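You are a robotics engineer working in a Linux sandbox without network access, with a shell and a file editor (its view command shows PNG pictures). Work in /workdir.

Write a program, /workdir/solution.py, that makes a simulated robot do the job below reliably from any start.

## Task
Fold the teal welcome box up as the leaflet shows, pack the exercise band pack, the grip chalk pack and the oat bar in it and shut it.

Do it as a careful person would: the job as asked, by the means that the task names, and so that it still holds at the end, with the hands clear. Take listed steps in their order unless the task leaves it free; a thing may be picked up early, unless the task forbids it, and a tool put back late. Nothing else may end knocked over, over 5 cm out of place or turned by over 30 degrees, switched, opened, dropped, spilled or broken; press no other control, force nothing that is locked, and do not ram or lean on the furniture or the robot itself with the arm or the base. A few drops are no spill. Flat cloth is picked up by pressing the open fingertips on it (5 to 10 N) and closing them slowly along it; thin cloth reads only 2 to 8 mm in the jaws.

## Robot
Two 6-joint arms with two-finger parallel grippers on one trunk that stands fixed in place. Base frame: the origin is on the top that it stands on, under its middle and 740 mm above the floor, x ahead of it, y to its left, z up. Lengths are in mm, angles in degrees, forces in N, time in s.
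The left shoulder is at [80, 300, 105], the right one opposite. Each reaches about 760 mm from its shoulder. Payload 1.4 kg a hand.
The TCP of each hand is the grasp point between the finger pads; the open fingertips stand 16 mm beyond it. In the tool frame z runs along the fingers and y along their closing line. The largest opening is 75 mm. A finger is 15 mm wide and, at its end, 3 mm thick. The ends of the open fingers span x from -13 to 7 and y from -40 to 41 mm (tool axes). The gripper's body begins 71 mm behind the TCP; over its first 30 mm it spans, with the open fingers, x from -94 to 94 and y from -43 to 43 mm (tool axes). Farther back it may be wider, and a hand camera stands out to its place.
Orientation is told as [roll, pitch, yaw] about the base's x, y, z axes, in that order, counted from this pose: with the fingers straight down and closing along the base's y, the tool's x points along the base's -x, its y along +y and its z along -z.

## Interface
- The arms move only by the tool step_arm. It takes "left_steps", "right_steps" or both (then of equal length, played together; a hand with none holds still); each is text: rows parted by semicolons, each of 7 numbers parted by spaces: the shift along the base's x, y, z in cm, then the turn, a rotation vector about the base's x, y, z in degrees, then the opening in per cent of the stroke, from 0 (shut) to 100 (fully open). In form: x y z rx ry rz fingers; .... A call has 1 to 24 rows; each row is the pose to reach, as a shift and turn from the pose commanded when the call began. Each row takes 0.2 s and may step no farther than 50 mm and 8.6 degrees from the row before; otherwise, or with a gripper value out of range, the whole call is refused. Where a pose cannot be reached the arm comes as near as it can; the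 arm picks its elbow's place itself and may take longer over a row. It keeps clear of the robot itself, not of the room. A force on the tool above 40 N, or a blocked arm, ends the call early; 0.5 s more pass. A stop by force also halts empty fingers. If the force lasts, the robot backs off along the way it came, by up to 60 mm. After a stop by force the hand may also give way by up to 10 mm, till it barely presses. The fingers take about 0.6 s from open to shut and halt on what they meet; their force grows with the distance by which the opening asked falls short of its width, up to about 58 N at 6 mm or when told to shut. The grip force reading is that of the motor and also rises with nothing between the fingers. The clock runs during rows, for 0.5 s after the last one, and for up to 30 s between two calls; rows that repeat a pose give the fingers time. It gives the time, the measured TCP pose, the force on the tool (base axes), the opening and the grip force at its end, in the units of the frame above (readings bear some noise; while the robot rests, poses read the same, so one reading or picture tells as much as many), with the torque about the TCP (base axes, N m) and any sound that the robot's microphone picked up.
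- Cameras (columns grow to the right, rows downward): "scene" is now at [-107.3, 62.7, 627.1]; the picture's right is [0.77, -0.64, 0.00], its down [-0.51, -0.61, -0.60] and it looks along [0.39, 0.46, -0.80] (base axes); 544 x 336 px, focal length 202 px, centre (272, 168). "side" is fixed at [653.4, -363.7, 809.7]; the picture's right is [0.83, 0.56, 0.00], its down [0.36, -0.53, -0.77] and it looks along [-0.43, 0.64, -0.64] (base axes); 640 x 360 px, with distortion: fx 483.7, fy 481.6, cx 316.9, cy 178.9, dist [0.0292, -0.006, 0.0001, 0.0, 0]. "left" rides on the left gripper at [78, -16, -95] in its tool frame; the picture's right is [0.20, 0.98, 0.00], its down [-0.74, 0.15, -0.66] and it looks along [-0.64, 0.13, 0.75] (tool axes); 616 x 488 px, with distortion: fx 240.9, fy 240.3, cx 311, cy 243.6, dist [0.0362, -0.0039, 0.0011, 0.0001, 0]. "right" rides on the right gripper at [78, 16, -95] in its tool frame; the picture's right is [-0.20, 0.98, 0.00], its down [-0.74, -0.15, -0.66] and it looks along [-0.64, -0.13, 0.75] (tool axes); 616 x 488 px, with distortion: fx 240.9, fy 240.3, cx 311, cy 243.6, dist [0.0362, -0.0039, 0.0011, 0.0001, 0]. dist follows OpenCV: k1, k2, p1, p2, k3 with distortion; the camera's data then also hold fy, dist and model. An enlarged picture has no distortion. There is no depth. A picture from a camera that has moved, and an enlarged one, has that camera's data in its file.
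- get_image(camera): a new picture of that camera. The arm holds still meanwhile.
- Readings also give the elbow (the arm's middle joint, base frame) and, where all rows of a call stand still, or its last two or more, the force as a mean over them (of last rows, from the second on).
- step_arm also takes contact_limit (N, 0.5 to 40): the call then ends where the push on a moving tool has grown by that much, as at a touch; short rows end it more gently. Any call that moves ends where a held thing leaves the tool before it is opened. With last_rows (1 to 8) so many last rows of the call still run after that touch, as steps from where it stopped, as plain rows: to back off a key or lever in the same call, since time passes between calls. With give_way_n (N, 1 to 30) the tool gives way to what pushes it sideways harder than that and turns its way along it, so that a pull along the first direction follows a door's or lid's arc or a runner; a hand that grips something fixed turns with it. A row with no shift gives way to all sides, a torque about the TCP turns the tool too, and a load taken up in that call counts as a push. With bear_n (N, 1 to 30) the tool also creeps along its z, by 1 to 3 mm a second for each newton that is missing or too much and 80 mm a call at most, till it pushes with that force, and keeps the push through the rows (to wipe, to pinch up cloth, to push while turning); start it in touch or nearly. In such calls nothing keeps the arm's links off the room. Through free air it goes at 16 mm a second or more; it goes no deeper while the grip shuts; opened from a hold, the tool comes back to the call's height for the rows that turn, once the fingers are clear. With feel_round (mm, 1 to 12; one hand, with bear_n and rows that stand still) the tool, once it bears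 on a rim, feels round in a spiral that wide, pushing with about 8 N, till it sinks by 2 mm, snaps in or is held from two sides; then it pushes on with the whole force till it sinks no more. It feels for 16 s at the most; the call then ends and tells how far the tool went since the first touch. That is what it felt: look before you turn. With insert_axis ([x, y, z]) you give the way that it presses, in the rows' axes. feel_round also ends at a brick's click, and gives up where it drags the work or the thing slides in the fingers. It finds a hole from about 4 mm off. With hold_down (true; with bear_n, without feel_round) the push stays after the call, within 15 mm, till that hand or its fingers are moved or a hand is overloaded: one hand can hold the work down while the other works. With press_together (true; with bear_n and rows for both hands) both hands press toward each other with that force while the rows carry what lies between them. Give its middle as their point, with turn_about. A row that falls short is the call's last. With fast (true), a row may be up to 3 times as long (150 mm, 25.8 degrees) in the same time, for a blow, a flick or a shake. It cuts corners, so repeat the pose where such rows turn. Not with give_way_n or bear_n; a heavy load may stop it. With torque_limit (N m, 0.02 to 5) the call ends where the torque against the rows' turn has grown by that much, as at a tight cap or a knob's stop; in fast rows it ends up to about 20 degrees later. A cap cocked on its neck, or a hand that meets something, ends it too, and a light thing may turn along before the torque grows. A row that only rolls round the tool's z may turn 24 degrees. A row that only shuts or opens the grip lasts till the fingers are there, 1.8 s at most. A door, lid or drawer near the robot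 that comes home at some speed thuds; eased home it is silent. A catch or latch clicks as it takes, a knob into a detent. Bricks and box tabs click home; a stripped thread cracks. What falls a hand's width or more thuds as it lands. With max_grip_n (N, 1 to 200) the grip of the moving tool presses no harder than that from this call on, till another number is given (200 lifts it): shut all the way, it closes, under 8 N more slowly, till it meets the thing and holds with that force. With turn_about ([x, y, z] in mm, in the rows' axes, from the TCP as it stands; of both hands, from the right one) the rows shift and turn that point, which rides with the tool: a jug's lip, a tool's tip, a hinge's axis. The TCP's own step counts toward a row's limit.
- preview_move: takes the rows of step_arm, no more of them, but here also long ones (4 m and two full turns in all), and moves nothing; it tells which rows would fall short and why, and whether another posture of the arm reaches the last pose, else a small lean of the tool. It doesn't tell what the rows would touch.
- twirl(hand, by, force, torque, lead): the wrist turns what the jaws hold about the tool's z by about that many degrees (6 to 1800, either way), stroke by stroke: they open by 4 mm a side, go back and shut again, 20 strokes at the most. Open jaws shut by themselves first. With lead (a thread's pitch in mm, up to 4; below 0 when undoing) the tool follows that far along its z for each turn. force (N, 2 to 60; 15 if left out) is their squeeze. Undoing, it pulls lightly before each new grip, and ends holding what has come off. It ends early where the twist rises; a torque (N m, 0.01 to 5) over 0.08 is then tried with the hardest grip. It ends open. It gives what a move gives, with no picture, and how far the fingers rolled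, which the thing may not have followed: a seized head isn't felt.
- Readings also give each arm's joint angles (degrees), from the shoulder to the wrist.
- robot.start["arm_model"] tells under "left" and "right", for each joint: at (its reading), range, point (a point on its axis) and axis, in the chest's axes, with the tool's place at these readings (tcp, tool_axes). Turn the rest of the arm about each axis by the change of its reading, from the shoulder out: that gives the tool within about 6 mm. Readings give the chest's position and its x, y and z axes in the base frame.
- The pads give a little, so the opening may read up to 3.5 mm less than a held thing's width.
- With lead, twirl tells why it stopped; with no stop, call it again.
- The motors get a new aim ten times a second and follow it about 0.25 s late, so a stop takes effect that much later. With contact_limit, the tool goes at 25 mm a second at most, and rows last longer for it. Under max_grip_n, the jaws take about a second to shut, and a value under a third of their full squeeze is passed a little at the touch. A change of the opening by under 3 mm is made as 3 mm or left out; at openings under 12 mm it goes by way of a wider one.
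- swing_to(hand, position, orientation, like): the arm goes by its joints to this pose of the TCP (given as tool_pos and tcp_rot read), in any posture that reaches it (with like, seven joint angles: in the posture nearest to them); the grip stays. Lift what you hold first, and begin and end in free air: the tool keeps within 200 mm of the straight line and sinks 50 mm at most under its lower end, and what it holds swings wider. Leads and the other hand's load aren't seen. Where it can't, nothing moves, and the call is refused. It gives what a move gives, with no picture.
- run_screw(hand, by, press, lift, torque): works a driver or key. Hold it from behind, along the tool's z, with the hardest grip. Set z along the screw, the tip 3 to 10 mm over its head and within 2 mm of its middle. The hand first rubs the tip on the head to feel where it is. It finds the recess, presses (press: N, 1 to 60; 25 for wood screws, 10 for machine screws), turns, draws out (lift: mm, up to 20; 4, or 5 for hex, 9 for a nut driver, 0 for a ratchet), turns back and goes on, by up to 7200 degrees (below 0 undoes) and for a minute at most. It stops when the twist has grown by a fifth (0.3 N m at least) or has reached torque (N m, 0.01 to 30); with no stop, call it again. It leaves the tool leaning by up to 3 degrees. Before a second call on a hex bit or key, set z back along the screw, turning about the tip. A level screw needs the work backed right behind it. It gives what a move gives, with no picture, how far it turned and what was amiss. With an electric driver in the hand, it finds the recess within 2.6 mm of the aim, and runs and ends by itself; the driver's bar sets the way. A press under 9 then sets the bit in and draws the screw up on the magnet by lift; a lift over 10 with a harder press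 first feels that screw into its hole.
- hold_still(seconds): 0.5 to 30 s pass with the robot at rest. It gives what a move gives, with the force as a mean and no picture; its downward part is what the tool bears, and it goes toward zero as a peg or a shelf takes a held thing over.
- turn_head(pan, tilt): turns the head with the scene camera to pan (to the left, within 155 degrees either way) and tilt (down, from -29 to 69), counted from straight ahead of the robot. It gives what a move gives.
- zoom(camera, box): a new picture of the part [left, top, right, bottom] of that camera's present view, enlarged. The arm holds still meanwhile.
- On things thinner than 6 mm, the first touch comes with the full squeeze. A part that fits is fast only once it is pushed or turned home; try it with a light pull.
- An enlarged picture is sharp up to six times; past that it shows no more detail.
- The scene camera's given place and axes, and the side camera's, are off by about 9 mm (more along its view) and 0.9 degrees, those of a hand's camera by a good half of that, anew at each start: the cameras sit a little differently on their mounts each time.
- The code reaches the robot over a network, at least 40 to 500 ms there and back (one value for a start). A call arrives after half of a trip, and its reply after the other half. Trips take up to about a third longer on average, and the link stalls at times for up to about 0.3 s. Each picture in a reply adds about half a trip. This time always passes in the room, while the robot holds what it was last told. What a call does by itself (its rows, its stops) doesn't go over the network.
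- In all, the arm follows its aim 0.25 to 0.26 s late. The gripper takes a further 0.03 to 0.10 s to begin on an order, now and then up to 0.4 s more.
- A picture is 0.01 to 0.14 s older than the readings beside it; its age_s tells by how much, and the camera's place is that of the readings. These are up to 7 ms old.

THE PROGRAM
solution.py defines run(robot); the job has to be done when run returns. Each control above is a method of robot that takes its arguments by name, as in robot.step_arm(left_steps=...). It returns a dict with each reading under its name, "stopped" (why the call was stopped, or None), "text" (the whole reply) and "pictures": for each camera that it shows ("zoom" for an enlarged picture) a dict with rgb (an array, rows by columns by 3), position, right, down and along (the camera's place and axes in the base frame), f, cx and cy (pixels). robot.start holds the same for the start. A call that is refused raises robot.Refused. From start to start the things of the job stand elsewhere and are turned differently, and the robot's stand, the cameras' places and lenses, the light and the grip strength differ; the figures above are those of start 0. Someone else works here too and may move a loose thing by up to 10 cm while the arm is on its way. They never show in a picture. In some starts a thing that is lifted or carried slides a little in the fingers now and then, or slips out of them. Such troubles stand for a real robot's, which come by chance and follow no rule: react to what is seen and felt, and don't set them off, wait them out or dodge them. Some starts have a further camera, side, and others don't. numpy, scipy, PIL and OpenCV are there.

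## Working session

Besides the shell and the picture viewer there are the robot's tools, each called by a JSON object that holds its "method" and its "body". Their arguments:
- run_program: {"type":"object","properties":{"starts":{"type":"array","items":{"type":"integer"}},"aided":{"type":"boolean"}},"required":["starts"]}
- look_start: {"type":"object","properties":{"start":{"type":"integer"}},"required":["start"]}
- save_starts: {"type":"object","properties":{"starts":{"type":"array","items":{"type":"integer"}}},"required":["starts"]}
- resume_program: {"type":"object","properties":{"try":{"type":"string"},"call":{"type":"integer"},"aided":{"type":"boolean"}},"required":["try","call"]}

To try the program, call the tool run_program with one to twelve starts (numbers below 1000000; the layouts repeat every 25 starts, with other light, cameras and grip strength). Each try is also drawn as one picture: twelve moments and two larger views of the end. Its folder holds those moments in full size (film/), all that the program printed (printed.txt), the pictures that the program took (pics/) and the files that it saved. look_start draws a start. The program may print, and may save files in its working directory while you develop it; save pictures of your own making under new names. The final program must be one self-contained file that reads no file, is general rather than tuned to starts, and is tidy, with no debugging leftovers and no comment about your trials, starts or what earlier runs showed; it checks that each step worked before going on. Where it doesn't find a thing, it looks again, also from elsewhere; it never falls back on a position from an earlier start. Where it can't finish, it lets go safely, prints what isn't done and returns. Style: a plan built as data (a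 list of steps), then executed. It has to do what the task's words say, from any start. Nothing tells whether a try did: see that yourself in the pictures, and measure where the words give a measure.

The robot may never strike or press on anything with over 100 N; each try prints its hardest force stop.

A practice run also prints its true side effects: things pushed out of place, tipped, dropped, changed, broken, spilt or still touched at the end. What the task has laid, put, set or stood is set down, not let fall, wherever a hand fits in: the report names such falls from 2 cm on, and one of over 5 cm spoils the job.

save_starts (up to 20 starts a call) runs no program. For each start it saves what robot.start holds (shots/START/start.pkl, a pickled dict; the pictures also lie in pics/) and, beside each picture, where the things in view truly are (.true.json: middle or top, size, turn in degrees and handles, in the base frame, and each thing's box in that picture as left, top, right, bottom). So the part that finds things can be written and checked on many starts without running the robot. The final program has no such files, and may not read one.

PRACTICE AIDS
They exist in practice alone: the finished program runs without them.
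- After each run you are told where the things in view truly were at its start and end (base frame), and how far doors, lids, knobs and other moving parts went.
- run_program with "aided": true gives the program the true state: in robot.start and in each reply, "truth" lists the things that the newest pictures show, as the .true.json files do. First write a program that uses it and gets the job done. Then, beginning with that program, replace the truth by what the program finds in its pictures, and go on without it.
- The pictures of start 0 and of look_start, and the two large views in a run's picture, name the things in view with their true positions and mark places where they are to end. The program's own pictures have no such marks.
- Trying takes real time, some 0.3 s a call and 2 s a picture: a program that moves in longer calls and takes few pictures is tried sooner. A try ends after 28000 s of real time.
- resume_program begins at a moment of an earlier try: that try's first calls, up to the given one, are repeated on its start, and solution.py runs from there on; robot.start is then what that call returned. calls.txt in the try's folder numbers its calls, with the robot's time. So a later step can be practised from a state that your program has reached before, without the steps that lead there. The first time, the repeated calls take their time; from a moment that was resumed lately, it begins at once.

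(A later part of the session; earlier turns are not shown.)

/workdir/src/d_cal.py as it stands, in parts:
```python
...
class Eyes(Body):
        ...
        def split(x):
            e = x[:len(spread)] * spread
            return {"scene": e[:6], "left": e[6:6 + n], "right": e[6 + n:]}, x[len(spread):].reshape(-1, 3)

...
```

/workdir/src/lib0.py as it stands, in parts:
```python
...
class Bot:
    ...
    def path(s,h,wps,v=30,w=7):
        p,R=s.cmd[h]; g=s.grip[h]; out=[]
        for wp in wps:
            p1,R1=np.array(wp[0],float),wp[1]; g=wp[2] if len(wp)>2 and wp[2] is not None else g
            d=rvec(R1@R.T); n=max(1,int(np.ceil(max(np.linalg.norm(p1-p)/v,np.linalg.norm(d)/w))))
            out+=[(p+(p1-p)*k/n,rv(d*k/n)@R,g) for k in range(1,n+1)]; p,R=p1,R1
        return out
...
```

```bash
cd /workdir && cat src/c_vis.py | sed -n 1,200p
```

```text
# ----------------------------------------------------------------- the blank
# Box axes: origin under the middle of the floor, x toward the lid, z up.

EAR = [(57.5, 85), (57.5, 130.5), (61, 134.2), (94, 134.2), (108.5, 109.5), (109.5, 85)]
FRONT_EAR = [(-x, y) for x, y in EAR]
WING = [(114.5, 77.2), (117, 87), (123, 96), (132, 105), (143, 114), (160, 125), (193, 125), (210, 77.2)]
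NOTCH = [(-101, 0), (-102.5, 5.5), (-106, 9.3), (-111.5, 11)]
TUCK_END = [(216, 72), (250, 72), (259, 69.6), (265.6, 63), (268, 54), (268, 0)]
HALF_OUTLINE = [
    NOTCH + [(-111.5, 85)] + FRONT_EAR[:0:-1],
    [(-55.5, 136), (-55.5, 146.3), (-51.5, 146.3), (-48.5, 208), (-39, 208)], [(-18, 208), (18, 208)],
    [(39, 208), (48.5, 208), (51.5, 146.3), (55.5, 146.3), (55.5, 136)],
    EAR[1:], WING[1:] + [(216, 77.2)] + TUCK_END,
    [(-17, 79), (-17, 83.6), (-39.5, 83.6), (-39.5, 79), (-17, 79)],
    [(17, 79), (39.5, 79), (39.5, 83.6), (17, 83.6), (17, 79)]]


def box_panels():
    """Each panel's parent, a point on its crease, the crease's axis, and its outline in the flat blank."""
    def both(half):
        return half + [(x, -y) for x, y in half[::-1] if y]

    panels = {"floor": (None, (0, 0), EY, both([(-54, 88.3), (54, 88.3)])),
              "front": ("floor", (-54, 0), EY, both(NOTCH + [(-111.5, 85), (-54, 85)])),
              "back": ("floor", (54, 0), -EY, both([(54, 85), (112.2, 85)])),
              "lid": ("back", (112.2, 0), -EY, both([(112.2, 77.2), (216, 77.2)])),
              "tuck": ("lid", (216, 0), -EY, both(TUCK_END))}
    for h, s in SIGN.items():
        for name, parent, outline in (
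                ("front ear", "front", FRONT_EAR), ("back ear", "back", EAR), ("wing", "lid", WING),
                ("wall", "floor", [(-55.5, 88.3), (-55.5, 146.3), (55.5, 146.3), (55.5, 88.3)]),
                ("top", h + " wall", [(-51.5, 146.3), (-51.5, 153.1), (51.5, 153.1), (51.5, 146.3)]),
                ("inner", h + " top", [(-51.5, 153.1), (-48.5, 208), (48.5, 208), (51.5, 153.1)])):
            panels[f"{h} {name}"] = (parent, (0, s * outline[0][1]), s * EX, [(x, s * y) for x, y in outline])
    return panels


PANELS = box_panels()


def panel_pose(name, folds):
    """The turn and shift that take a panel from the flat blank to where it is with creases bent by folds."""
    parent, point, axis, _ = PANELS[name]
    if parent is None:
        return np.eye(3), np.zeros(3)
    (A, t), R, pivot = panel_pose(parent, folds), rot(axis * folds.get(name, 0)), vec(*point, 1.5)
    return A @ R, A @ (pivot - R @ pivot) + t


def on_panel(name, folds, *P):
    R, t = panel_pose(name, folds)
    return R @ vec(*P) + t


def flat_outline():
    """Points along the cut edges of the flat blank, with their outward normals."""
    points, normals = [], []
    for line in HALF_OUTLINE:
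        for a, b in zip(np.array(line, float), np.array(line[1:], float)):
            n, t = max(1, round(np.linalg.norm(b - a) / 5)), unit(b - a)
            for k in range(n):
                for s in (1, -1):
                    points.append([*((a + (b - a) * (k + 0.5) / n) * [1, s]), 3])
                    normals.append([-t[1], t[0] * s, 0])
    return np.array(points), np.array(normals)


FLAT_POINTS, FLAT_NORMALS = flat_outline()


def panel_rims():
    """Each panel's mask, and points round both its faces with their outward normals and whether the edge is cut."""
    masks, rims = {}, {}
    for name, (_, _, _, outline) in PANELS.items():
        outline = np.array(outline, float)
        masks[name] = cv2.fillPoly(np.zeros((1200, 1200), np.uint8), [np.round(outline * 2 + 600).astype(np.int32)], 1)
        turning = np.sign(cv2.contourArea(outline.astype(np.float32), True))
        rim = []
        for a, b in zip(outline, np.roll(outline, -1, 0)):
            n, t = max(1, round(np.linalg.norm(b - a) / 5)), unit(b - a) * turning
            rim += [[*(a + (b - a) * (k + 0.5) / n), z, t[1], -t[0], 0] for k in range(n) for z in (0, 3)]
        rims[name] = np.array(rim)
    return masks, rims


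MASKS, RIMS = panel_rims()
OUTSIDE = {name: cv2.distanceTransform(1 - mask, cv2.DIST_L2, 5) / 2 for name, mask in MASKS.items()}


@lru_cache
def hand_points(hand, gap):
    """Points on a hand's surface, in tool axes from the fingertips. A finger is a triangle with its straight edge at +x."""
    def block(*spans):
        return np.stack(np.meshgrid(*[np.linspace(a, b, int((b - a) / 12) + 2) for a, b in spans]), -1).reshape(-1, 3)

    fingers = []
    for z in (0, 5, 10, 16, 22, 29, 36, 44, 52, 60, 68, 78):
        wide, thick = np.interp(z, (0, 8, 52, 68), (5, 13, 60, 93)), np.interp(z, (0, 20, 30, 65), (2.5, 5.5, 9, 27))
        fingers += [(x, s * (gap / 2 + y), -z) for s in (1, -1) for y in (0, thick) for x in np.linspace(-wide, 7, int(wide / 12) + 2)]
    motor = [(31 * cosd(a) - 43, 31 * sind(a), -z) for a in range(0, 360, 24) for z in range(110, 215, 13)]
    side = -18 * SIGN[hand]
    stalk = [(x, side * x / 85 + y, x / 12 - z) for x in range(-10, 80, 10) for y in (-6, 6) for z in (132, 143)]
    return np.vstack([fingers, block((-93, 7), (-45, 45), (-103, -79)), block((-92, -70), (-17, 17), (-127, -110)), motor,
                      stalk, block((74, 106), (side - 15, side + 15), (-143, -111))])


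def card_room(points, folds):
    """The least distance from points in box axes to the card."""
    least = np.inf
    for name in PANELS:
        R, t = panel_pose(name, folds)
        P = (points - t) @ R
        inside = np.clip(P[:, :2], -299, 299)
        u, v = (inside * 2 + 600.5).astype(int).T
        least = min(least, np.hypot(OUTSIDE[name][v, u] + np.abs(P[:, :2] - inside).max(1), P[:, 2] - 1.5).min() - 1.5)
    return least


def first_card(origin, points, poses):
    """For rays through points: how far along each the first card lies (1 at the point), and whether it shows a face."""
    near, face = np.full(len(points), np.inf), np.zeros(len(points), bool)
    for name, (R, t) in poses.items():
        o, d = (origin - t) @ R, (points - origin) @ R
        for z in (0, 3):
            s = (z - o[2]) / np.where(np.abs(d[:, 2]) < 1e-6, 1e-6, d[:, 2])
            u, v = np.clip((o[:2] + s[:, None] * d[:, :2]) * 2 + 600.5, 0, 1199).astype(int).T
            hit = (MASKS[name][v, u] > 0) & (s > 0) & (s < near)
            near[hit], face[hit] = s[hit], (o[2] > 1.5) == (z == 3)
    return near, face


def rim_points(folds, chosen=None):
    """The rim points of the folded box and their normals and tangents, all or only the chosen."""
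    parts = []
    for name, rim in RIMS.items():
        R, t = panel_pose(name, folds)
        parts.append(np.hstack([rim[:, :3] @ R.T + t, rim[:, 3:] @ R.T, np.cross(EZ, rim[:, 3:]) @ R.T]))
    parts = np.vstack(parts)
    return np.split(parts if chosen is None else parts[chosen], 3, axis=1)


def in_sight(cam, P):
    d, uv = P - cam["position"], project(cam, P)
    return (d @ cam["along"] > 0.45 * np.linalg.norm(d, axis=1)) & (uv > 2).all(1) & (uv < vec(*cam["rgb"].shape[1::-1]) - 2).all(1)


def seen_rims(cam, folds, balls):
    """Which rim points show as an edge of the teal, with no ball of the arms before them."""
    poses, origin = {name: panel_pose(name, folds) for name in PANELS}, cam["position"]
    P, N, T = rim_points(folds)
    rays = (P - origin) / np.linalg.norm(P - origin, axis=1)[:, None]
    out = np.cross(rays, T)
    slant = (out * N).sum(1)
    out *= (np.sign(slant) / np.linalg.norm(out, axis=1))[:, None]
    near, face = first_card(origin, P - N * 1.0, poses)
    seen = face & (np.abs(near - 1) < 0.002) & first_card(origin, P - out * 3, poses)[1] & in_sight(cam, P)
    for step in (0.9, 1.8):
        seen &= ~first_card(origin, P + out * step, poses)[1]
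    for *middle, radius in balls:
        d = vec(*middle) - origin
        along = rays @ d
        seen &= (d @ d - along ** 2 > (radius + 4) ** 2) | (along > np.linalg.norm(P - origin, axis=1) + radius) | (along < radius)
    return np.nonzero(seen)[0]


def teal_maps(rgb):
    """How teal each pixel is, whether it counts as card, and its brightness."""
    r, g, b = cv2.split(cv2.GaussianBlur(rgb.astype(np.float32), (0, 0), 0.7))
    total, teal = r + g + b + 12, (g + b) / 2 - r
    share = 2 * teal / total * (((b - g) / total < 0.2) & ((g - b) / total < 0.13))
    counts = np.histogram(share, np.linspace(0.16, 0.28, 7))[0]
    valley = 0.17 + 0.02 * np.nonzero(counts <= 1.6 * counts.min())[0].max()
    return teal, (share > valley).astype(np.float32), total / 3


def find_edges(maps, cam, P, N, T, span):
    """For outline points P with normals N and tangents T, the nearest place across the outline where the card ends."""
    teal, card, light = maps
    uv = project(cam, P)
    t = project(cam, P + T * 0.5) - uv
    n = np.column_stack([t[:, 1], -t[:, 0]])
    n /= np.linalg.norm(n, axis=1)[:, None] + 1e-9
    n *= np.sign(((project(cam, P + N * 0.5) - uv) * n).sum(1))[:, None]
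    ok = in_sight(cam, P)
    s = np.arange(-span - 3, span + 3.1, 0.5)
    grid = np.where(ok[:, None, None], uv[:, None] + n[:, None] * s[None, :, None], 0)
    T, C, L = sample(teal, grid), sample(card, grid) > 0.5, sample(light, grid)
    hit = np.zeros(C.shape, bool)
    hit[:, 6:-7] = C[:, 6:-7] & ~C[:, 7:-6] & C[:, 2:-11] & ~C[:, 10:-3]
    nearest = np.where(hit, np.abs(s), 1e3).argmin(1)
    ok &= hit.any(1)
    off = np.zeros(len(P))
    for i in np.nonzero(ok)[0]:
        j = nearest[i]
        a = T[i, j - 6:j + 8]
        half = (a[:4].mean() + a[-4:].min()) / 2
        k = np.argmax(a < half)
        hidden = a[-4:].min() > -3 and L[i, j + 6] < 0.8 * L[i, j - 5]
        if np.isnan(a).any() or hidden or k == 0:
```

```bash
cd /workdir && cat src/dev.py; cat tools/off.py; cat tools/dry.py; cat tools/pick.py; ls runs | tail -40; ls runs/075_start72 runs/074_start*/ | head -80
```

```text
import pickle, os
np.set_printoptions(suppress=True, precision=1, linewidth=200)
class Spy:
    late=False; verbose=False
    def __init__(s,robot): s._r=robot; s.start=robot.start; s.Refused=robot.Refused; s.n=0; s.T={}; s.fresh=set(); s._up(robot.start)
    def _up(s,r):
        if r.get('truth'): s.fresh=set()
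        for t in r.get('truth',[]):
            k=t['name'].replace('teal welcome box','').strip() or 'box'; s.T[k]=t; s.fresh.add(k)
        if r.get('stopped'): print('STOP call',s.n,r['stopped'][:90])
        for l in r.get('text','').split('\n'):
            if any(w in l.lower() for w in ('click','thud','sound','heard','crack')): print('  SOUND',s.n,l[-160:]); continue
            if ':' not in l or not any(l.startswith(x) for x in ('clock','left_','right_','chest','head','left joints','right joints')):
                if l and l!='taken' and 'stops so far' not in l and 'stopped in row' not in l and 'times;' not in l and 'enlarged' not in l: print('  TEXT',s.n,l[:200])
        return r
    def __getattr__(s,name):
        def f(**kw):
            s.n+=1; return s._up(getattr(s._r,name)(**kw))
        return f
    def angles(s,skip=()):
        b=s.T.get('box')
        if not b: return ''
        return 'box %d,%d,%d y%d t%s '%(*b['centre'],wrap(b['yaw']+90),b.get('tilt'))+' '.join('%s=%.0f'%(''.join(w[0] for w in n.split())+('' if n in s.fresh else '?'),t['now']) for n,t in sorted(s.T.items()) if 'now' in t and abs(t['now'])>1.5 and not (s.late and not any(w in n for w in ('lid','tuck'))))
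def show(b,tag,hands=HANDS):
    for h in hands:
        a=b.arms[h]; p,R=a.pose(); p1,R1=a.pose(a.aim); t=p+R[:,2]*TIP
        print(tag,h[0],'#%d'%b.robot.n,'tip',t,'off',t-p1-R1[:,2]*TIP,'dq',a.q-a.aim,'F',np.array(b.reply[h+'_ft_force']),'gap',b.gap(h))
def save(b,name):
    r=b.robot; b.robot=None; rep=b.reply; b.reply={k:v for k,v in rep.items() if k!='pictures'}
    pickle.dump((b.__dict__|{'arms':{h:a.__dict__ for h,a in b.arms.items()}},r.n,r.T),open(name+'.pkl','wb')); b.robot=r; print('CHECKPOINT',name,'call',r.n)
def restore(cls,robot,path):
    d,n,T=pickle.load(open(path,'rb')); b=cls.__new__(cls); b.folds={}; b.edge=338; b.leeway=25; b.__dict__.update(d); arms={}
    for h,x in d['arms'].items(): arms[h]=Arm.__new__(Arm); arms[h].push=np.zeros(3); arms[h].__dict__.update(x); arms[h].err=arms[h].err[:18]
    b.arms=arms; b.robot=Spy(robot); b.robot.n=n; b.robot.T=T|b.robot.T; return b


def preview(b,h,poses):
    a=b.arms[h]; p0,R0=a.chain(a.told)[:2]
    t='; '.join(' '.join('%.3f'%v for v in (*(p-p0)/10,*rotvec(R@R0.T),a.grip)) for p,R in poses)
    b.robot.n+=1; return b.robot._r.preview_move(**{h+'_steps':t})['text']

def tipbox(b,h):
    p,R=b.arms[h].pose(); return rot_z(-b.box[2])@(p+R[:,2]*TIP-[*b.box[:2],0])
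def look(b,tag,hands=(),at=(0,0,20),half=260):
    if Spy.verbose: b.close_up(b.to_base(*at),half)
    print('   ',tag,'#%d'%b.robot.n,*['%s%s F%s g%.1f'%(h[0],b.felt(h),rot_z(-b.box[2])@np.array(b.reply[h+'_ft_force'])*[1,b.side,1],b.gap(h)) for h in hands],b.robot.angles() if Spy.verbose else '')

def seen(b,cam,box0,spread,guesses,balls,fits,scores):
    box,folds,agree,due=fits[np.argmax(scores)]; T={n:t for n,t in b.robot.T.items()}
    pickle.dump((cam,box0,b.folds,spread,guesses,balls,T,b.robot.fresh),open('obs%03d.pkl'%b.robot.n,'wb'))
    print('  seen #%d' % b.robot.n, box, '%d/%d'%(agree,due), ' '.join('%s=%.0f' % (''.join(w[0] for w in n.split()), folds[n]) for n in list(spread)[1:]), [int(s) for s in scores] if len(fits)>1 else '', '|', b.robot.angles())
def items(b): return ' '.join('%s%s %s y%d t%d'%(n[:5],'' if n in b.robot.fresh else '?',np.array(t['centre']),t['yaw'],t['tilt']) for n,t in b.robot.T.items() if n in PACKS)
def failed(b):
    import traceback
    print('   TB',' < '.join('%s:%d'%(f.name,f.lineno) for f in traceback.extract_tb(__import__('sys').exc_info()[2])[::-1])); b.close_up(b.to_base(0,0,30) if b.box is not None else vec(200,200,0),250); print('   ',b.robot.angles(),items(b)); LOG.append('retry#%d %s'%(b.robot.n,__import__('sys').exc_info()[1]))
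LOG=[]
def devrun(robot,first=0,last=99,path=None,verbose=(),prep=None):
    import traceback,time
    b=restore(Job,robot,'/workdir/runs/'+path) if path else Job(Spy(robot))
    if prep: prep(b)
    for k,step in list(enumerate(PLAN))[first:last+1]:
        Spy.verbose=k in verbose; print('STEP',k,step[0],'t=%d'%b.reply['clock'],'cpu=%d'%time.process_time())
        try: ok=b.attempt(*step)
        except Exception as e: print(traceback.format_exc()[-900:]); LOG.append('CRASH %r'%e); ok=False
        if not ok: LOG.append('FAILED %d %s'%(k,step[0])); save(b,'fail'); b.close_up(b.to_base(0,0,30),250); break
        save(b,'s%d'%k)
    print(' '*3000); print(' | '.join(LOG)); print(b.robot.angles(),items(b))
def here():
    run, start = os.path.basename(os.getcwd()).split('_start'); return int(run), int(start.split('_')[0])
import pickle,sys,glob
src=''.join(open(f).read() for f in sorted(glob.glob('/workdir/src/[a-z]_*.py'))+['/workdir/src/dev.py'])
exec(src)
class Fake: pass
def fake(n=0):
    r=Fake(); r.start=pickle.load(open(f'/workdir/shots/{n}/start.pkl','rb')); b=Hands(r); b.box=vec(236,0,0); return b
def F(**k):
    d={}
    for n,v in k.items():
        n=n.replace('_',' ')
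        if n in PANELS: d[n]=v
        else: d['left '+n]=d['right '+n]=v
    return d
def saved(path,cls=None):
    r=Fake(); r.start={}; r.Refused=Exception; return restore(cls or Hands,r,'/workdir/runs/'+path)
import json
from PIL import Image
def loadpic(b,png):
    c=json.load(open(png[:-4]+'.json')); c={k:(np.array(v) if isinstance(v,list) else v) for k,v in c.items()}; c['rgb']=np.array(Image.open(png).convert('RGB'))
    return placed(c,*b.head_camera(c))
def overlay(cam,box,folds,balls=np.zeros((0,4)),s=2):
    im=cv2.resize(cam['rgb'],None,fx=s,fy=s,interpolation=cv2.INTER_CUBIC); v=in_box(cam,box)
    for u in project(v,rim_points(folds,seen_rims(v,folds,balls))[0]): cv2.circle(im,tuple(np.round(u*s-.5).astype(int)),1,(255,0,0),-1)
    return im
def tipfor(name,folds,point,lean):
    R,t=panel_pose(name,folds); n=R@EZ; A=pointing(*lean)
    return R@vec(*point,0)+t-n*(6.5*abs(n@A[:,0])+3*abs(n@A[:,1]))
def rooms(b,hand,q,grip,folds,skip=18):
    p,R=b.arms[hand].tip(q); H=hand_points(hand,grip*.75); H=H[H[:,2]<-skip]; W=H@R.T+p
    EDGE=338; on=np.where(W[:,0]<EDGE+3,W[:,2],np.hypot(W[:,0]-EDGE,np.maximum(W[:,2],0))).min()
    P=(W-[*b.box[:2],0])@rot_z(b.box[2]); best=(1e9,'',0)
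    for name in PANELS:
        R,t=panel_pose(name,folds); Q=(P-t)@R; u,v=np.clip(Q[:,:2]*2+600.5,0,1199).astype(int).T
        d=np.hypot(OUTSIDE[name][v,u]+np.maximum(np.abs(Q[:,:2]).max(1)-300,0),Q[:,2]-1.5)-1.5; i=d.argmin()
        if d[i]<best[0]: best=(d[i],name,H[i])
    own,limbs=b.arms[hand].spheres(q); d=card_room((np.vstack([own[-2:],limbs[-4:]])[:,:3]-[*b.box[:2],0])@rot_z(b.box[2]),folds)-36
    if d<best[0]: best=(d,'ARM',(0,0,0))
    return best,on
def span(b,hand,key,foldlist,cont=False,skip=18):
    p,R,g,_=b.keyed(*key); a=b.arms[hand]; q,m=a.solve(p,R) if cont else a.reach(p,R); a.aim=q
    rs=[rooms(b,hand,q,g or 0,f,skip) for f in foldlist]
    print(hand[0],np.round(key[0]).astype(int),'q',np.round(q).astype(int),'MISS%.0f'%m if m>1 else '','clr%.0f'%b.clearance(hand,q),'T%.0f'%rs[0][1],
      ' '.join('%.0f%s'%(r[0][0],'(%s@%d,%d,%d)'%(''.join(w[:2] for w in r[0][1].split()),*r[0][2]) if r[0][0]<8 else '') for r in rs))
def handpic(b,png,hand='left'):
    c=json.load(open(png[:-4]+'.json')); c={k:(np.array(v) if isinstance(v,list) else v) for k,v in c.items()}; c['rgb']=np.array(Image.open(png).convert('RGB'))
    a=b.arms[hand]; A=cam_axes(c); u,_,vt=np.linalg.svd(A@a.mount[1].T); R=u@vt; p=c['position']-R@a.mount[0]
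    q,m=a.reach(p+R[:,2]*TIP,R); t0,R0=a.chain(q)[:2]; t1,R1=a.pose(q)
    R=R1@R0.T@R; p=p+t1-t0
    return placed(c,p+R@(a.mount[0]+a.err[:3]),R@rot(a.err[3:6])@a.mount[1])
exec(open('/workdir/tools/off.py').read())
import collections
def look(*a,**k): pass
def items(b): return ''
W=collections.defaultdict(lambda:[0,999,999,999])
_line=Arm.line
def where():
    f=sys._getframe(2); names=[]
    while f:
        n=f.f_code.co_name
        if n not in ('move','play','line','line2','go','go_to','swing','sweep','follow','<module>','<listcomp>','<dictcomp>','attempt','dry','where'): names.append(n)
        f=f.f_back
    return '<'.join(names[:2])
def line2(s,poses,*a,**k):
    rows=_line(s,poses,*a,**k)
    m=np.linalg.norm(s.tip(rows[-1][0])[0]-poses[-1][0])+0.7*np.linalg.norm(rotvec(s.tip(rows[-1][0])[1]@poses[-1][1].T))
    w=W[where()+':'+s.hand[0]]; w[0]=max(w[0],m); return rows
Arm.line=line2
class Dry(Job):
    def play(s,free=False,**rows):
        rows={h:r for h,r in rows.items() if h in HANDS}
        for k in range(max(len(r) for r in rows.values())):
            for h,r in rows.items():
                a=s.arms[h]; a.aim,a.grip,a.push=r[min(k,len(r)-1)]; a.q=a.told=a.aim
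            for h in rows:
                a=s.arms[h]; w=W[where()+':'+h[0]]; w[1]=min(w[1],s.clearance(h,a.aim)); w[3]=min(w[3],np.minimum(a.aim-a.lo,a.hi-a.aim).min())
                if s.box is not None: w[2]=min(w[2],s.limb_room(h,a.aim,s.box))
        for h in rows: s.reply[h+'_ft_force']=-s.arms[h].push; s.reply[h+'_finger_gap']=s.arms[h].grip*.75
    def observe(s,spread=None,*a,**k):
        for n in spread or {}: s.folds.setdefault(n,0)
    def lay_out(s,*a): pass
    def face(s,*a): pass
    def dwell(s,*a): pass
    def trim(s,*a,**k): pass
    def anchor(s,*a): pass
def dry(path,box,action,*args):
    b=saved(path,Dry)
    if box is not None: b.box=np.array(box,float)
    try: action(b,*args); return b,''
    except Trouble as e: return b,str(e)
def report(show=lambda w:w[0]>2 or w[1]<25 or w[2]<10):
    print('   ',' ; '.join('%s miss%.0f clr%.0f limb%.0f'%(k,*w[:3]) for k,w in W.items() if show(w))); W.clear()
import sys,glob
from PIL import Image, ImageDraw
# pick.py cols width run_start:nums ...
cols,W=int(sys.argv[1]),int(sys.argv[2]); fs=[]
for a in sys.argv[3:]:
    r,ns=a.split(':'); r=r.replace('_','_start')
    for n in ns.split(','): fs+=[(a.split(':')[0]+' '+n,f) for f in sorted(glob.glob(f'/workdir/runs/{r}/pics/{int(n):03d}_*.png'))]
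ims=[Image.open(f).convert('RGB') for _,f in fs]; ims=[i.resize((W,int(i.height*W/i.width)),Image.LANCZOS) for i in ims]
rows=[ims[i:i+cols] for i in range(0,len(ims),cols)]
im=Image.new('RGB',(W*min(cols,len(ims)),sum(max(i.height for i in r) for r in rows))); y=k=0
for r in rows:
    for j,i in enumerate(r): ImageDraw.Draw(i).text((3,3),fs[k][0],fill=(255,255,0)); k+=1; im.paste(i,(j*W,y))
    y+=max(i.height for i in r)
im.save('/workdir/tmp/m.png'); print(len(fs),im.size)
071_start51
072_start52
072_start53
072_start54
072_start55
072_start56
072_start57
072_start58
072_start59
072_start60
072_start61
072_start62
072_start63
073_start52
073_start53
073_start54
073_start55
073_start56
073_start57
074_start52
074_start53
074_start54
074_start55
074_start56
074_start57
074_start58
074_start59
075_start64
075_start65
075_start66
075_start67
075_start68
075_start69
075_start70
075_start71
075_start72
075_start73
075_start74
075_start75
076_start72
runs/074_start52/:
calls.txt
film
film.png
obs155.pkl
obs176.pkl
obs187.pkl
obs188.pkl
obs196.pkl
obs204.pkl
obs215.pkl
obs229.pkl
obs231.pkl
obs237.pkl
obs248.pkl
obs262.pkl
obs264.pkl
obs269.pkl
obs285.pkl
obs306.pkl
obs307.pkl
obs316.pkl
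obs358.pkl
obs367.pkl
obs372.pkl
obs398.pkl
obs399.pkl
obs407.pkl
obs412.pkl
obs440.pkl
pics
printed.txt
s0.pkl
s1.pkl
s2.pkl
s3.pkl
s4.pkl
s5.pkl
s6.pkl
s7.pkl
solution.py

runs/074_start53/:
calls.txt
film
film.png
obs144.pkl
obs165.pkl
obs176.pkl
obs177.pkl
obs184.pkl
obs190.pkl
obs196.pkl
obs208.pkl
obs222.pkl
obs224.pkl
obs232.pkl
obs243.pkl
obs257.pkl
obs259.pkl
obs264.pkl
obs282.pkl
obs301.pkl
obs302.pkl
obs308.pkl
obs314.pkl
obs349.pkl
obs360.pkl
obs365.pkl
obs391.pkl
obs392.pkl
obs400.pkl
obs405.pkl
obs432.pkl
pics
printed.txt
s0.pkl
s1.pkl
s2.pkl
s3.pkl
```

```bash
cd /workdir && ls runs/076_start72 | head; ls runs/075_start64/pics | grep left | tr '\n' ' '; cat > tmp/hue1.py <<'EOF'
import glob,cv2,numpy as np,os
from PIL import Image
def hsv(f):
    a=np.array(Image.open(f).convert('RGB')).astype(np.float32)/255
    return cv2.split(cv2.cvtColor(cv2.GaussianBlur(a,(0,0),0.8),cv2.COLOR_RGB2HSV))
for d in sorted(glob.glob('/workdir/runs/071_start*')+glob.glob('/workdir/runs/075_start*')+glob.glob('/workdir/runs/068_start*')):
    fs=sorted(glob.glob(d+'/pics/*_left.png'))
    early=[f for f in fs if 0<int(os.path.basename(f)[:3])<90][:12]
    hs=[]
    for f in early:
        h,s,v=hsv(f); m=(h>145)&(h<205)&(s>0.3)&(v>0.1)
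        if m.sum()>3000: hs.append(np.median(h[m]))
    late=[f for f in fs if int(os.path.basename(f)[:3])>400]
    H=np.zeros(36)
    allh=[]
    for f in late:
        h,s,v=hsv(f); m=(s>0.3)&(v>0.1); allh.append(h[m])
    allh=np.concatenate(allh); ref=np.median(hs)
    d0=allh-ref
    box=allh[np.abs(d0)<22]
    band=allh[(d0<-22)&(allh>70)]; ch=allh[(d0>22)&(allh<260)]
    print(os.path.basename(d),'ref %.0f (%.0f..%.0f)'%(ref,min(hs),max(hs)),'box',np.percentile(box-ref,[0.5,5,50,95,99.5]).round(),'band',np.percentile(band,[5,25,50,75,95]).round(),'chalk',np.percentile(ch,[5,25,50,75,95]).round())
EOF
python3 tmp/hue1.py
```

```text
calls.txt
film
film.png
printed.txt
solution.py
000_left.json 000_left.png 042_left.json 042_left.png 045_left.json 045_left.png 049_left.json 049_left.png 053_left.json 053_left.png 056_left.json 056_left.png 060_left.json 060_left.png 064_left.json 064_left.png 067_left.json 067_left.png 070_left.json 070_left.png 072_left.json 072_left.png 078_left.json 078_left.png 080_left.json 080_left.png 449_left.json 449_left.png 451_left.json 451_left.png 455_left.json 455_left.png 471_left.json 471_left.png 475_left.json 475_left.png 477_left.json 477_left.png 480_left.json 480_left.png 495_left.json 495_left.png 499_left.json 499_left.png 501_left.json 501_left.png 505_left.json 505_left.png 522_left.json 522_left.png 621_left.json 621_left.png 068_start26 ref 181 (181..198) box [-17. -14.  -5.  20.  21.] band [ 71.  77. 129. 131. 145.] chalk [206. 213. 217. 218. 220.]
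068_start27 ref 179 (178..179) box [-17. -13.  -8.   0.  22.] band [113. 120. 123. 128. 145.] chalk [201. 203. 205. 217. 219.]
068_start28 ref 165 (164..166) box [-19. -15.  -7.   2.   5.] band [ 93. 111. 116. 120. 139.] chalk [211. 213. 213. 214. 217.]
068_start29 ref 177 (177..179) box [-21. -18.  -9.   1.  22.] band [117. 123. 125. 130. 152.] chalk [200. 214. 215. 216. 219.]
068_start30 ref 172 (171..173) box [-20. -16.  -9.  -0.   5.] band [ 99. 123. 127. 130. 145.] chalk [212. 215. 216. 218. 219.]
068_start31 ref 187 (187..188) box [-14. -10.  -6.   1.  13.] band [133. 135. 136. 140. 152.] chalk [218. 219. 219. 220. 224.]
068_start32 ref 170 (169..172) box [-18. -13.  -7.   0.   3.] band [101. 114. 119. 124. 137.] chalk [214. 215. 216. 218. 220.]
068_start33 ref 176 (172..180) box [-17. -10.  -5.   1.   4.] band [114. 127. 129. 132. 144.] chalk [200. 209. 217. 218. 219.]
068_start34 ref 180 (179..181) box [-18. -15.  -7.   2.  18.] band [125. 129. 131. 134. 150.] chalk [213. 216. 217. 218. 219.]
068_start35 ref 172 (171..174) box [-17. -12.  -8.  -1.   3.] band [106. 120. 123. 126. 142.] chalk [210. 215. 215. 217. 218.]
068_start36 ref 169 (168..169) box [-18. -14.  -7.   2.   5.] band [101. 118. 121. 124. 140.] chalk [204. 216. 217. 219. 222.]
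068_start37 ref 177 (176..179) box [-20. -15.  -4.  21.  22.] band [114. 123. 129. 146. 153.] chalk [199. 201. 204. 211. 216.]
071_start40 ref 183 (182..184) box [-18. -14.  -6.  16.  21.] band [131. 133. 135. 140. 154.] chalk [207. 213. 216. 217. 218.]
071_start41 ref 184 (184..186) box [-14.  -9.  -4.   1.   5.] band [123. 128. 129. 132. 140.] chalk [218. 219. 220. 222. 224.]
071_start42 ref 175 (174..177) box [-16.  -9.  -5.   1.   4.] band [114. 124. 126. 130. 142.] chalk [214. 217. 218. 219. 221.]
071_start43 ref 185 (185..186) box [-18. -16. -11.   0.  15.] band [128. 129. 131. 134. 150.] chalk [214. 217. 218. 220. 222.]
071_start44 ref 180 (179..180) box [-18. -11.  -4.   2.  15.] band [126. 130. 132. 137. 152.] chalk [210. 214. 217. 218. 219.]
071_start45 ref 178 (178..179) box [-19. -15.  -9.  -0.  20.] band [117. 124. 127. 132. 151.] chalk [204. 211. 217. 218. 219.]
071_start46 ref 177 (177..177) box [-19. -16. -10.  -0.   3.] band [101. 114. 118. 123. 145.] chalk [201. 216. 217. 217. 221.]
071_start47 ref 178 (177..181) box [-18. -12.  -7.   1.  21.] band [113. 119. 123. 128. 150.] chalk [213. 215. 216. 217. 220.]
071_start48 ref 172 (170..172) box [-19. -12.  -7.  -0.   3.] band [ 96. 118. 124. 127. 145.] chalk [215. 216. 216. 218. 219.]
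071_start49 ref 187 (186..201) box [-16. -13.  14.  18.  21.] band [ 71.  73. 128. 133. 151.] chalk [210. 213. 215. 216. 218.]
071_start50 ref 175 (174..176) box [-17. -11.  -4.   2.   7.] band [118. 126. 129. 133. 146.] chalk [213. 216. 217. 218. 219.]
071_start51 ref 182 (182..183) box [-15.  -9.  -2.   2.   4.] band [128. 131. 133. 136. 148.] chalk [218. 219. 220. 222. 225.]
075_start64 ref 177 (176..177) box [-18. -14.  -8.   1.  20.] band [119. 125. 128. 132. 149.] chalk [210. 213. 215. 216. 218.]
075_start65 ref 173 (173..176) box [-22. -19. -14.  -2.   2.] band [104. 118. 123. 134. 151.] chalk [215. 216. 217. 219. 222.]
075_start66 ref 188 (187..188) box [-16. -13.  -6.   1.  17.] band [131. 133. 134. 138. 151.] chalk [217. 219. 220. 221. 225.]
075_start67 ref 170 (170..172) box [-19. -15.  -9.   1.  19.] band [ 98. 115. 121. 125. 139.] chalk [207. 213. 214. 216. 219.]
075_start68 ref 174 (173..174) box [-18. -14.  -8.   1.   5.] band [109. 121. 124. 128. 144.] chalk [214. 215. 216. 217. 220.]
075_start69 ref 179 (179..180) box [-18. -15.  -9.   0.   3.] band [117. 124. 125. 128. 148.] chalk [212. 216. 217. 218. 221.]
075_start70 ref 179 (179..180) box [-17.  -9.  -3.   3.   6.] band [125. 130. 133. 137. 149.] chalk [215. 217. 218. 219. 220.]
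075_start71 ref 180 (180..181) box [-17. -14.  -6.   2.  18.] band [125. 128. 131. 135. 151.] chalk [214. 217. 217. 218. 219.]
075_start72 ref 168 (167..169) box [-17. -11.  -4.   3.   7.] band [ 86. 104. 117. 122. 132.] chalk [214. 215. 216. 217. 220.]
075_start73 ref 178 (178..182) box [-17. -10.  -5.   0.  14.] band [124. 129. 131. 134. 149.] chalk [211. 213. 216. 216. 218.]
075_start74 ref 184 (183..184) box [-16. -13.  -6.   3.  18.] band [131. 132. 134. 138. 152.] chalk [214. 217. 217. 218. 219.]
075_start75 ref 174 (174..176) box [-17. -11.  -4.   3.   7.] band [119. 127. 129. 134. 146.] chalk [213. 216. 217. 217. 219.]
```

```bash
cd /workdir && cat src/a_geom.py; sed -n 200,367p src/c_vis.py
```

```text
"""Fold the teal mailer box up, pack three things in it and shut it.

The arms and cameras are first measured against the flat blank. After that each fold is a
fingertip path in the box's own axes, and each step is checked by camera, jaws or sound.
Lengths are in mm, angles in degrees and forces in N.
"""
from contextlib import suppress
from functools import lru_cache
from itertools import product

import cv2
import numpy as np
from scipy.optimize import least_squares
from scipy.spatial.transform import Rotation

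HANDS = ("left", "right")
SIGN = {"left": 1, "right": -1}
EX, EY, EZ = np.eye(3)
DOWN = np.diag([-1.0, 1.0, -1.0])


class Trouble(Exception):
    """A step did not work."""


# ------------------------------------------------------------------ geometry

def vec(*a):
    return np.array(a, float)


def unit(v):
    v = np.asarray(v, float)
    return v / np.linalg.norm(v)


def rot(v):
    """Rotation matrix of a rotation vector in degrees."""
    return cv2.Rodrigues(np.radians(np.asarray(v, float)))[0]


def rotvec(R):
    return np.degrees(Rotation.from_matrix(R).as_rotvec())


def rot_z(a):
    return rot([0, 0, a])


def sind(a):
    return np.sin(np.radians(a))


def cosd(a):
    return np.cos(np.radians(a))


def heading(v):
    return np.degrees(np.arctan2(v[1], v[0]))


def wrap(a):
    return (a + 180) % 360 - 180


def frame(z, y):
    """Tool axes with the fingers along z, closing as nearly along y as can be."""
    z, y = unit(z), np.asarray(y, float)
    y = unit(y - z * (y @ z))
    return np.column_stack([np.cross(y, z), y, z])


def pointing(azimuth, tilt, roll):
    """Tool axes: the fingers lean by tilt toward azimuth. At roll 0 they close in the plane of that lean,
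    with the camera to the right of it."""
    return rot_z(azimuth) @ rot([0, -tilt, 0]) @ rot_z(90 + roll) @ DOWN


def project(cam, P):
    d = np.asarray(P, float) - cam["position"]
    z = np.maximum(d @ cam["along"], 1.0)
    x, y = d @ cam["right"] / z, d @ cam["down"] / z
    if cam.get("dist") is not None:
        k1, k2, p1, p2, _ = cam["dist"]
        r2 = np.minimum(x * x + y * y, 4.0)
        k = 1 + k1 * r2 + k2 * r2 * r2
        x, y = x * k + 2 * p1 * x * y + p2 * (r2 + 2 * x * x), y * k + p1 * (r2 + 2 * y * y) + 2 * p2 * x * y
    return np.stack([cam["cx"] + cam["f"] * x, cam["cy"] + cam.get("fy", cam["f"]) * y], -1)


def cam_axes(cam):
    return np.column_stack([cam["right"], cam["down"], cam["along"]])


def placed(cam, p, A):
    return dict(cam, position=p, right=A[:, 0], down=A[:, 1], along=A[:, 2])


def shifted(cam, x):
    """The camera moved by x[:3] and turned by x[3:6], in base axes."""
    return placed(cam, cam["position"] + x[:3], rot(x[3:6]) @ cam_axes(cam))


def sample(img, uv):
    uv = uv.astype(np.float32) - 0.5
    if not uv.size:
        return uv[..., 0]
    return cv2.remap(img, uv[..., 0], uv[..., 1], cv2.INTER_LINEAR, borderValue=(np.nan,) * 3)

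        if np.isnan(a).any() or hidden or k == 0:
            ok[i] = False
        else:
            off[i] = s[j - 7 + k] + 0.5 * (a[k - 1] - half) / (a[k - 1] - a[k])
    return ok, uv + n * off[:, None], n


def fit_outline(cam, place, spread, spans):
    """Fit a picture to the flat blank. place(x) gives the camera in box axes for parameters x.

    Returns x, its information matrix, and the count of outline points that agree."""
    maps, x, spread = teal_maps(cam["rgb"]), np.zeros(len(spread)), np.asarray(spread, float)
    for span in spans:
        ok, found, n = find_edges(maps, place(x), FLAT_POINTS, FLAT_NORMALS, np.cross(EZ, FLAT_NORMALS), span)

        def miss(x):
            return ((project(place(x), FLAT_POINTS[ok]) - found[ok]) * n[ok]).sum(1)

        scale = max(0.5, span / 5)
        for _ in range(4):
            r = miss(x)
            jac = np.column_stack([(miss(x + d) - r) / 0.01 for d in np.eye(len(x)) * 0.01])
            w = 1 / (1 + (r / scale) ** 2) / scale ** 2 / (4 if span > 6 else 1)
            info = jac.T @ (jac * w[:, None])
            x = x - np.linalg.solve(info + np.diag(spread ** -2), jac.T @ (w * r) + x / spread ** 2)
    return x, info, int((np.abs(miss(x)) < 1).sum())


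def fit_box(cam, box, folds, spread, balls, spans):
    """Fit the box's place and the angles of the creases named in spread to a picture.

    Returns the place, the angles, and the counts of the rim points that agree and of those that should show."""
    maps, names = teal_maps(cam["rgb"]), list(spread)[1:]
    spread = np.r_[spread["box"], [spread[n] for n in names]]
    x = np.zeros(len(spread))

    def state(x):
        return in_box(cam, box + x[:3]), {**folds, **{n: folds.get(n, 0) + v for n, v in zip(names, x[3:])}}

    for span in spans:
        view, bent = state(x)
        R = rot_z(-box[2] - x[2])
        seen = seen_rims(view, bent, np.column_stack([(balls[:, :3] - [*(box + x[:3])[:2], 0]) @ R.T, balls[:, 3]]))
        ok, found, n = find_edges(maps, view, *rim_points(bent, seen), span)

        def miss(x):
            view, bent = state(x)
            return ((project(view, rim_points(bent, seen[ok])[0]) - found[ok]) * n[ok]).sum(1)

        scale = max(0.7, span / 5)
        jac = np.column_stack([(miss(x + d) - miss(x)) / 0.01 for d in np.eye(len(x)) * 0.01])
        for _ in range(4):
            r = miss(x)
            w = 1 / (1 + (r / scale) ** 2) / scale ** 2 / 4
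            info = jac.T @ (jac * w[:, None]) + np.diag(spread ** -2.0)
            x = x - np.linalg.solve(info, jac.T @ (w * r) + x / spread ** 2)
    return box + x[:3], state(x)[1], (np.abs(miss(x)) < 1.5).sum(), len(seen)


def in_box(cam, box):
    """The camera in the axes of a box that stands at (x, y, yaw)."""
    R = rot_z(-box[2])
    return placed(cam, R @ (cam["position"] - [box[0], box[1], 0]), R @ cam_axes(cam))


def search_blank(cam):
    """Rough (x, y, yaw) of the flat blank: the turn and shift that best cover the teal on the table."""
    cell, x0, y0, n = 4.0, -200.0, -400.0, (190, 290)
    X, Y = np.meshgrid(x0 + cell * np.arange(n[0]), y0 + cell * np.arange(n[1]), indexing="ij")
    uv = project(cam, np.dstack([X, Y, X * 0 + 3]))
    teal, card, light = (np.nan_to_num(sample(m, uv)) for m in teal_maps(cam["rgb"]))
    evidence = (card - (teal < -0.12 * light)).astype(np.float32)
    half = np.array([p for line in HALF_OUTLINE[:6] for p in line], float)
    shape = np.vstack([half, half[::-1] * [1, -1]])
    best, r = (0, None), 76
    padded = np.pad(evidence, r)
    for yaw in range(-180, 180, 3):
        model = np.zeros((2 * r + 1, 2 * r + 1), np.float32)
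        cv2.fillPoly(model, [np.round((shape @ rot_z(yaw)[:2, :2].T)[:, ::-1] / cell + r).astype(np.int32)], 1)
        score = cv2.matchTemplate(padded, 2 * model - cv2.dilate(model, np.ones((9, 9))), cv2.TM_CCORR) / model.sum()
        i, j = np.unravel_index(score.argmax(), score.shape)
        if score[i, j] > best[0]:
            best = (score[i, j], vec(x0 + cell * i, y0 + cell * j, yaw))
    return best[1] if best[0] > 0.45 else None


def panel_outlines(folds):
    return [np.array([on_panel(name, folds, *p, 1.5) for p in panel[3]]) for name, panel in PANELS.items()]


def silhouette(cam, box, outlines):
    shape, view = np.zeros(cam["rgb"].shape[:2], np.uint8), in_box(cam, box)
    for outline in outlines:
        cv2.fillPoly(shape, [np.round(project(view, outline) - 0.5).astype(np.int32)], 1)
    return shape


def mismatch(cam, box, folds, balls):
    """The area, in mm at the box, of the patches that are teal but not box, or box but not teal and not behind an arm."""
    card, shape = teal_maps(cam["rgb"])[1] > 0, silhouette(cam, box, panel_outlines(folds))
    hidden, pixel = np.zeros_like(shape), np.linalg.norm(cam["position"] - [*box[:2], 30]) / cam["f"]
    for *middle, radius in balls:
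        depth = (vec(*middle) - cam["position"]) @ cam["along"]
        if depth > radius:
            cv2.circle(hidden, project(cam, middle).astype(int).tolist(), int((radius + 6) * cam["f"] / depth), 1, -1)
    wrong = np.where(card, 1 - shape, shape * (1 - hidden))
    return cv2.erode(wrong, np.ones((int(4 / pixel) + 1,) * 2)).sum() * pixel ** 2


def ear_angle(cam, box, folds, hand):
    """The angle of a front ear, which is seen edge on: where its cut edge shows as a stripe in the teal. Or None."""
    name, view, card = hand + " front ear", in_box(cam, box), teal_maps(cam["rgb"])[1]
    edge = np.array([(np.interp(y, (85, 109.5, 134.2), (-109.5, -108.5, -94)), y * SIGN[hand], 1.5) for y in range(96, 134, 2)])

    def stripe(angle):
        R, t = panel_pose(name, {**folds, name: angle})
        on, *beside_it = (sample(card, project(view, (edge + d * EZ) @ R.T + t)[None]) for d in (0, -4, 4))
        return np.nanmean((1 - on) * np.prod(beside_it, 0))

    angle = max(range(20, 130), key=stripe)
    return angle if stripe(angle) > 0.4 else None


def search_box(cam, box, folds):
    """Rough (x, y, yaw) of a partly folded box that has been moved: where its silhouette best covers the teal."""
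    card, outlines = teal_maps(cam["rgb"])[1].astype(np.uint8), panel_outlines(folds)

    def overlap(place):
        shape = silhouette(cam, place, outlines)
        return (shape & card).sum() / ((shape | card).sum() + 1)

    for step, turn in ((45, 20), (20, 12), (9, 5), (4, 2)):
        box = max((box + vec(*k) * [step, step, turn] for k in product(range(-2, 3), repeat=3)), key=overlap)
    return box


def find_edge(cam):
    """The x of the table's far edge, where the colour steps along most of a line; or None."""
    xs = np.arange(240.0, 460)
    X, Y = np.meshgrid(xs, np.arange(-400.0, 401, 10), indexing="ij")
    uv = project(cam, np.dstack([X, Y, X * 0]))
    light = np.log(sample(cv2.GaussianBlur(cam["rgb"].astype(np.float32), (0, 0), 0.6), uv) + 8)
    light[sample(cv2.dilate(teal_maps(cam["rgb"])[1], np.ones((5, 5))), uv) > 0] = np.nan
    step = np.ma.median(np.ma.masked_invalid(np.linalg.norm(light[10:] - light[:-10], axis=2)), axis=1).filled(0)
    step = np.convolve(step, np.ones(7) / 7, "same")
    return xs[5 + step.argmax()] if step.max() > 0.3 else None


def find_tip(cam, p, R, side):
    """The pixel of the apex of one open finger, seen against something lighter."""
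    red = cv2.GaussianBlur(cam["rgb"][..., 0].astype(np.float32), (0, 0), 0.6)
    origin = project(cam, p + R @ [0, 39 * side, TIP])
    d = unit(origin - project(cam, p + R @ [0, 40 * side, -4])) * cam["f"] / 135
    across = vec(-d[1], d[0])
    A, B = np.meshgrid(np.arange(-26, 22, 0.1), np.arange(-22, 22, 0.1), indexing="ij")
    patch = np.nan_to_num(sample(red, origin + A[..., None] * d + B[..., None] * across))
    back, finger = np.median(patch[200:]), np.percentile(patch[:60], 8)
    dark = cv2.morphologyEx((patch < (finger + back) / 2).astype(np.uint8), cv2.MORPH_OPEN, np.ones((9, 9)))
    labels = cv2.connectedComponents(dark)[1]
    root = labels[:5][labels[:5] > 0]
    if not len(root) or back < 1.4 * finger:
        return None
    blob = labels == np.bincount(root).argmax()
    i = np.nonzero(blob.any(1))[0].max()
    if not 70 < i < 440 or blob[i - 20].sum() > 100:
        return None
    return origin + A[i, 0] * d + (B[0, 0] + 0.1 * np.nonzero(blob[i - 20:i - 5])[1].mean()) * across
```

```bash
cd /workdir && cat src/h_lid.py; cat final.sh mk.sh; cat exp/full.py; cat tools/ed.py; cat py
```

```text
# ------------------------------------------------------------------- the lid

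CORNER_Y = -20


def tuck_grip(lid, tuck, away=0):
    """Jaws astride the tuck, from its free edge and slanting in from the side."""
    R, t = panel_pose("tuck", {"back": 90, "lid": lid, "tuck": tuck})
    A = R @ rot(EY * 90) @ leaning(0, 32, 90)
    return R @ vec(240, 38, 1.5) + t - A[:, 2] * away, A


def wing_way(w):
    A = pointing(*between([(25, -99, 60, -81), (50, -97, 60, -83), (100, -81, 61, -99), (130, -72, 62, -108), (160, -66, 62, -114)], w))
    return touching("left wing", {"back": 90, "left wing": w}, (177, 115), A)


def jaw_axes(turn):
    """Axes of jaws that close across the lid's creases, with the line from the far to the near fingertip turned so far down."""
    return rot(-EY * turn) @ leaning(0, 30, 90)


def tuck_way(lid, tuck):
    """The near finger on the tuck, and the far one coming to lie behind the lid."""
    along, turn, gap = between([(45, 42, 14, 60), (72, 41, 2, 60), (112, 38, -7.5, 52), (116, 38, -11.7, 43)], tuck)
    R, t = panel_pose("tuck", {"back": 90, "lid": lid, "tuck": tuck})
    turn += 0.72 * lid
    return R @ vec(216 + along, CORNER_Y, 0) + t + rot(-EY * turn) @ vec(gap / 2, 0, 3), jaw_axes(turn), R @ EZ, gap


def corner_way(lid, tuck=116):
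    """The corner of lid and tuck in the jaws, which push it toward the lid's hinge and so keep the tuck bent."""
    P, A, _, gap = tuck_way(lid, tuck)
    inward = unit((on_panel("lid", {"back": 90}, 112.2, 0, 1.5) - P) * [1, 0, 1])
    return P + 2 * inward, A, np.cross(EY, inward), gap, 5.5 * inward


def lid_way(lid):
    """The far finger presses the lid shut, while the near one swings clear of the front wall."""
    turn, gap = between([(72, 40, 44), (73, 28, 48), (74, 14, 57), (76, 4, 62), (90, 4, 62)], lid)
    R, t = panel_pose("lid", {"back": 90, "lid": lid})
    return R @ vec(178, CORNER_Y, 0) + t - rot(-EY * turn) @ vec(gap / 2, 0, -3), jaw_axes(turn), R @ EZ, gap


class Closer(Packer):
    def hold_tuck(self, hand):
        """Pinch the tuck of the upright lid and press the box on the table."""
        self.use(hand)
        lid, tuck = self.folds["lid"] + self.folds["back"] - 90, self.folds["tuck"]
        self.go_to(hand, *tuck_grip(lid, tuck, 50), 44)
        self.move(hand, tuck_grip(lid, tuck))
        self.trim(hand)
        self.move(hand, *[(*tuck_grip(lid, tuck), gap) for gap in (30, 15, 0, 0)])
        if not 1 < self.gap(hand) < 5:
            raise Trouble("the tuck is not in the jaws")
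        self.move(hand, *[(*tuck_grip(0, 0), 0, -f * EZ) for f in (2, 4)])
        look(self,'tuck held',[hand],at=(30,0,90))

    def fold_wing(self, hand, until=166, seconds=15):
        """Push a wing round and hold it overbent."""
        self.use(hand)
        start = self.folds.get(hand + " wing", 0) - 24
        P, A, _ = wing_way(start)
        self.go_to(hand, P - A[:, 2] * 40, A, 0)
        self.move(hand, (P, A))
        self.sweep(hand, wing_way, np.linspace(start + 10, until, int((until - start) / 9)), 2, 5, 4)
        self.dwell(seconds)
        self.follow(hand, wing_way, range(until - 10, 59, -10))
        P, A, _ = wing_way(60)
        self.move(hand, (P - A[:, 2] * 50, A))
        self.folds[hand + " wing"] = 90

    def crease_tuck(self, hand, seconds=12):
        """Bend the pinched tuck over, so that it stays bent far enough to be pushed on."""
        self.use(hand)
        for part in np.linspace(7, 84, 12).reshape(-1, 4):
            self.move(hand, *[(*tuck_grip(4 * ramp(a, 0, 20), a), 0, -4 * EZ) for a in part])
            look(self,'crease %d'%part[-1],[hand],at=(30,0,90))
        self.dwell(seconds)
        self.move(hand, *[(*tuck_grip(2, a), 0, -4 * EZ) for a in (75, 65, 55, 46)])
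        self.folds.update(lid=0, tuck=48)
        self.release(hand, 40, 50)

    def shut(self, hand):
        """One hand pins the box by a side wall. The other bends the tuck in, takes the corner of lid and tuck
        between its jaws and leads the tuck down behind the front wall."""
        mate, lid, tuck = other(hand), self.folds["lid"] + self.folds["back"] - 90, self.folds["tuck"]

        def lid_at(a):
            return lid + between([(0, 0), (8, 6), (25, 9), (50, 11), (65, 14)], a - tuck)[0] * ramp(lid, 64, 44)

        self.pin(mate, vec(-22, 84, 62), pointing(-90, 40, 0), 22)
        look(self,'pinned',[mate])
        self.observe(at=(30, 0, 90))
        self.use(hand)
        P, A, n, gap = tuck_way(lid, tuck)
        self.go_to(hand, P - 25 * n, A, gap)
        self.trim(hand)
        self.move(hand, (P, A))
        look(self,'touch',[hand],at=(30,0,90))
        self.folds.update(lid=45, tuck=60)
        self.sweep(hand, lambda a: tuck_way(lid_at(a), a), tuck + (112 - tuck) * vec(1, 2, 4, 6, 8, 10, 11.5, 13, 15) / 15, 2.5, 5.5)
        lid = lid_at(112)
        self.sweep(hand, lambda a: corner_way(a, min(116, 112 + 1.4 * (a - lid))),
                   [lid + 1, lid + 2, lid + 3, *np.linspace(lid + 3, 72, int((69 - lid) / 5.5) + 2)[1:]], 2, 7)
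        if np.linalg.norm((corner_way(72)[0] - self.felt(hand)) * [1, 0, 1]) > 12:
            raise Trouble("the tuck does not go down behind the front wall")
        self.sweep(hand, lid_way, [72, 73, 74, 76, 82, 88, 92, 93], 4.5, 10, 4)
        if self.felt(hand)[2] < lid_way(86)[0][2]:
            self.dwell(10)
        self.unpin(hand)
        self.unpin(mate)

    def press_lid(self, hand):
        """Press down a lid whose tuck is already behind the front wall."""
        def way(a):
            return touching("lid", {"back": 90, "lid": a}, (195, 20), leaning(10, 25, 90))

        self.use(hand)
        start = self.folds["lid"] + self.folds["back"] - 100
        self.go_to(hand, *way(start)[:2], 0)
        self.sweep(hand, way, np.linspace(start + 4, 93, 9), 3, 10)
        self.dwell(10)
        self.unpin(hand)
#!/bin/bash
cd /workdir
cat src/[a-z]_*.py | grep -vP '^\s*(if least < 0: )?((look|seen|failed)\(self|print\((?!f?"))' > ${1:-solution.py}
python3 -m py_compile ${1:-solution.py}
#!/bin/bash
cd /workdir; cat src/[a-z]_*.py src/dev.py "$@" > solution.py && python3 -m py_compile solution.py
def run(robot):
    devrun(robot, verbose=(15,))
import glob
def find(old):
    hits=[p for p in sorted(glob.glob('/workdir/src/[a-z]_*.py'))+['/workdir/src/dev.py'] if old in open(p).read()]
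    if len(hits)!=1: print('!!! NO UNIQUE FILE for',repr(old[:70]),hits); return None
    return hits[0]
def sub(old,new):
    p=find(old)
    if p:
        s=open(p).read()
        if s.count(old)>1: print('!!! several matches',repr(old[:70])); return
        open(p,'w').write(s.replace(old,new))
def cut(a,b,new):
    "replace from marker a up to (not including) marker b (None: the end of the file)"
    p=find(a)
    if p:
        s=open(p).read(); i=s.index(a); j=len(s) if b is None else s.index(b,i+1); open(p,'w').write(s[:i]+new+s[j:])
#!/bin/bash
PYTHONPATH=/workdir/tools:$PYTHONPATH exec python3 "$@"
```

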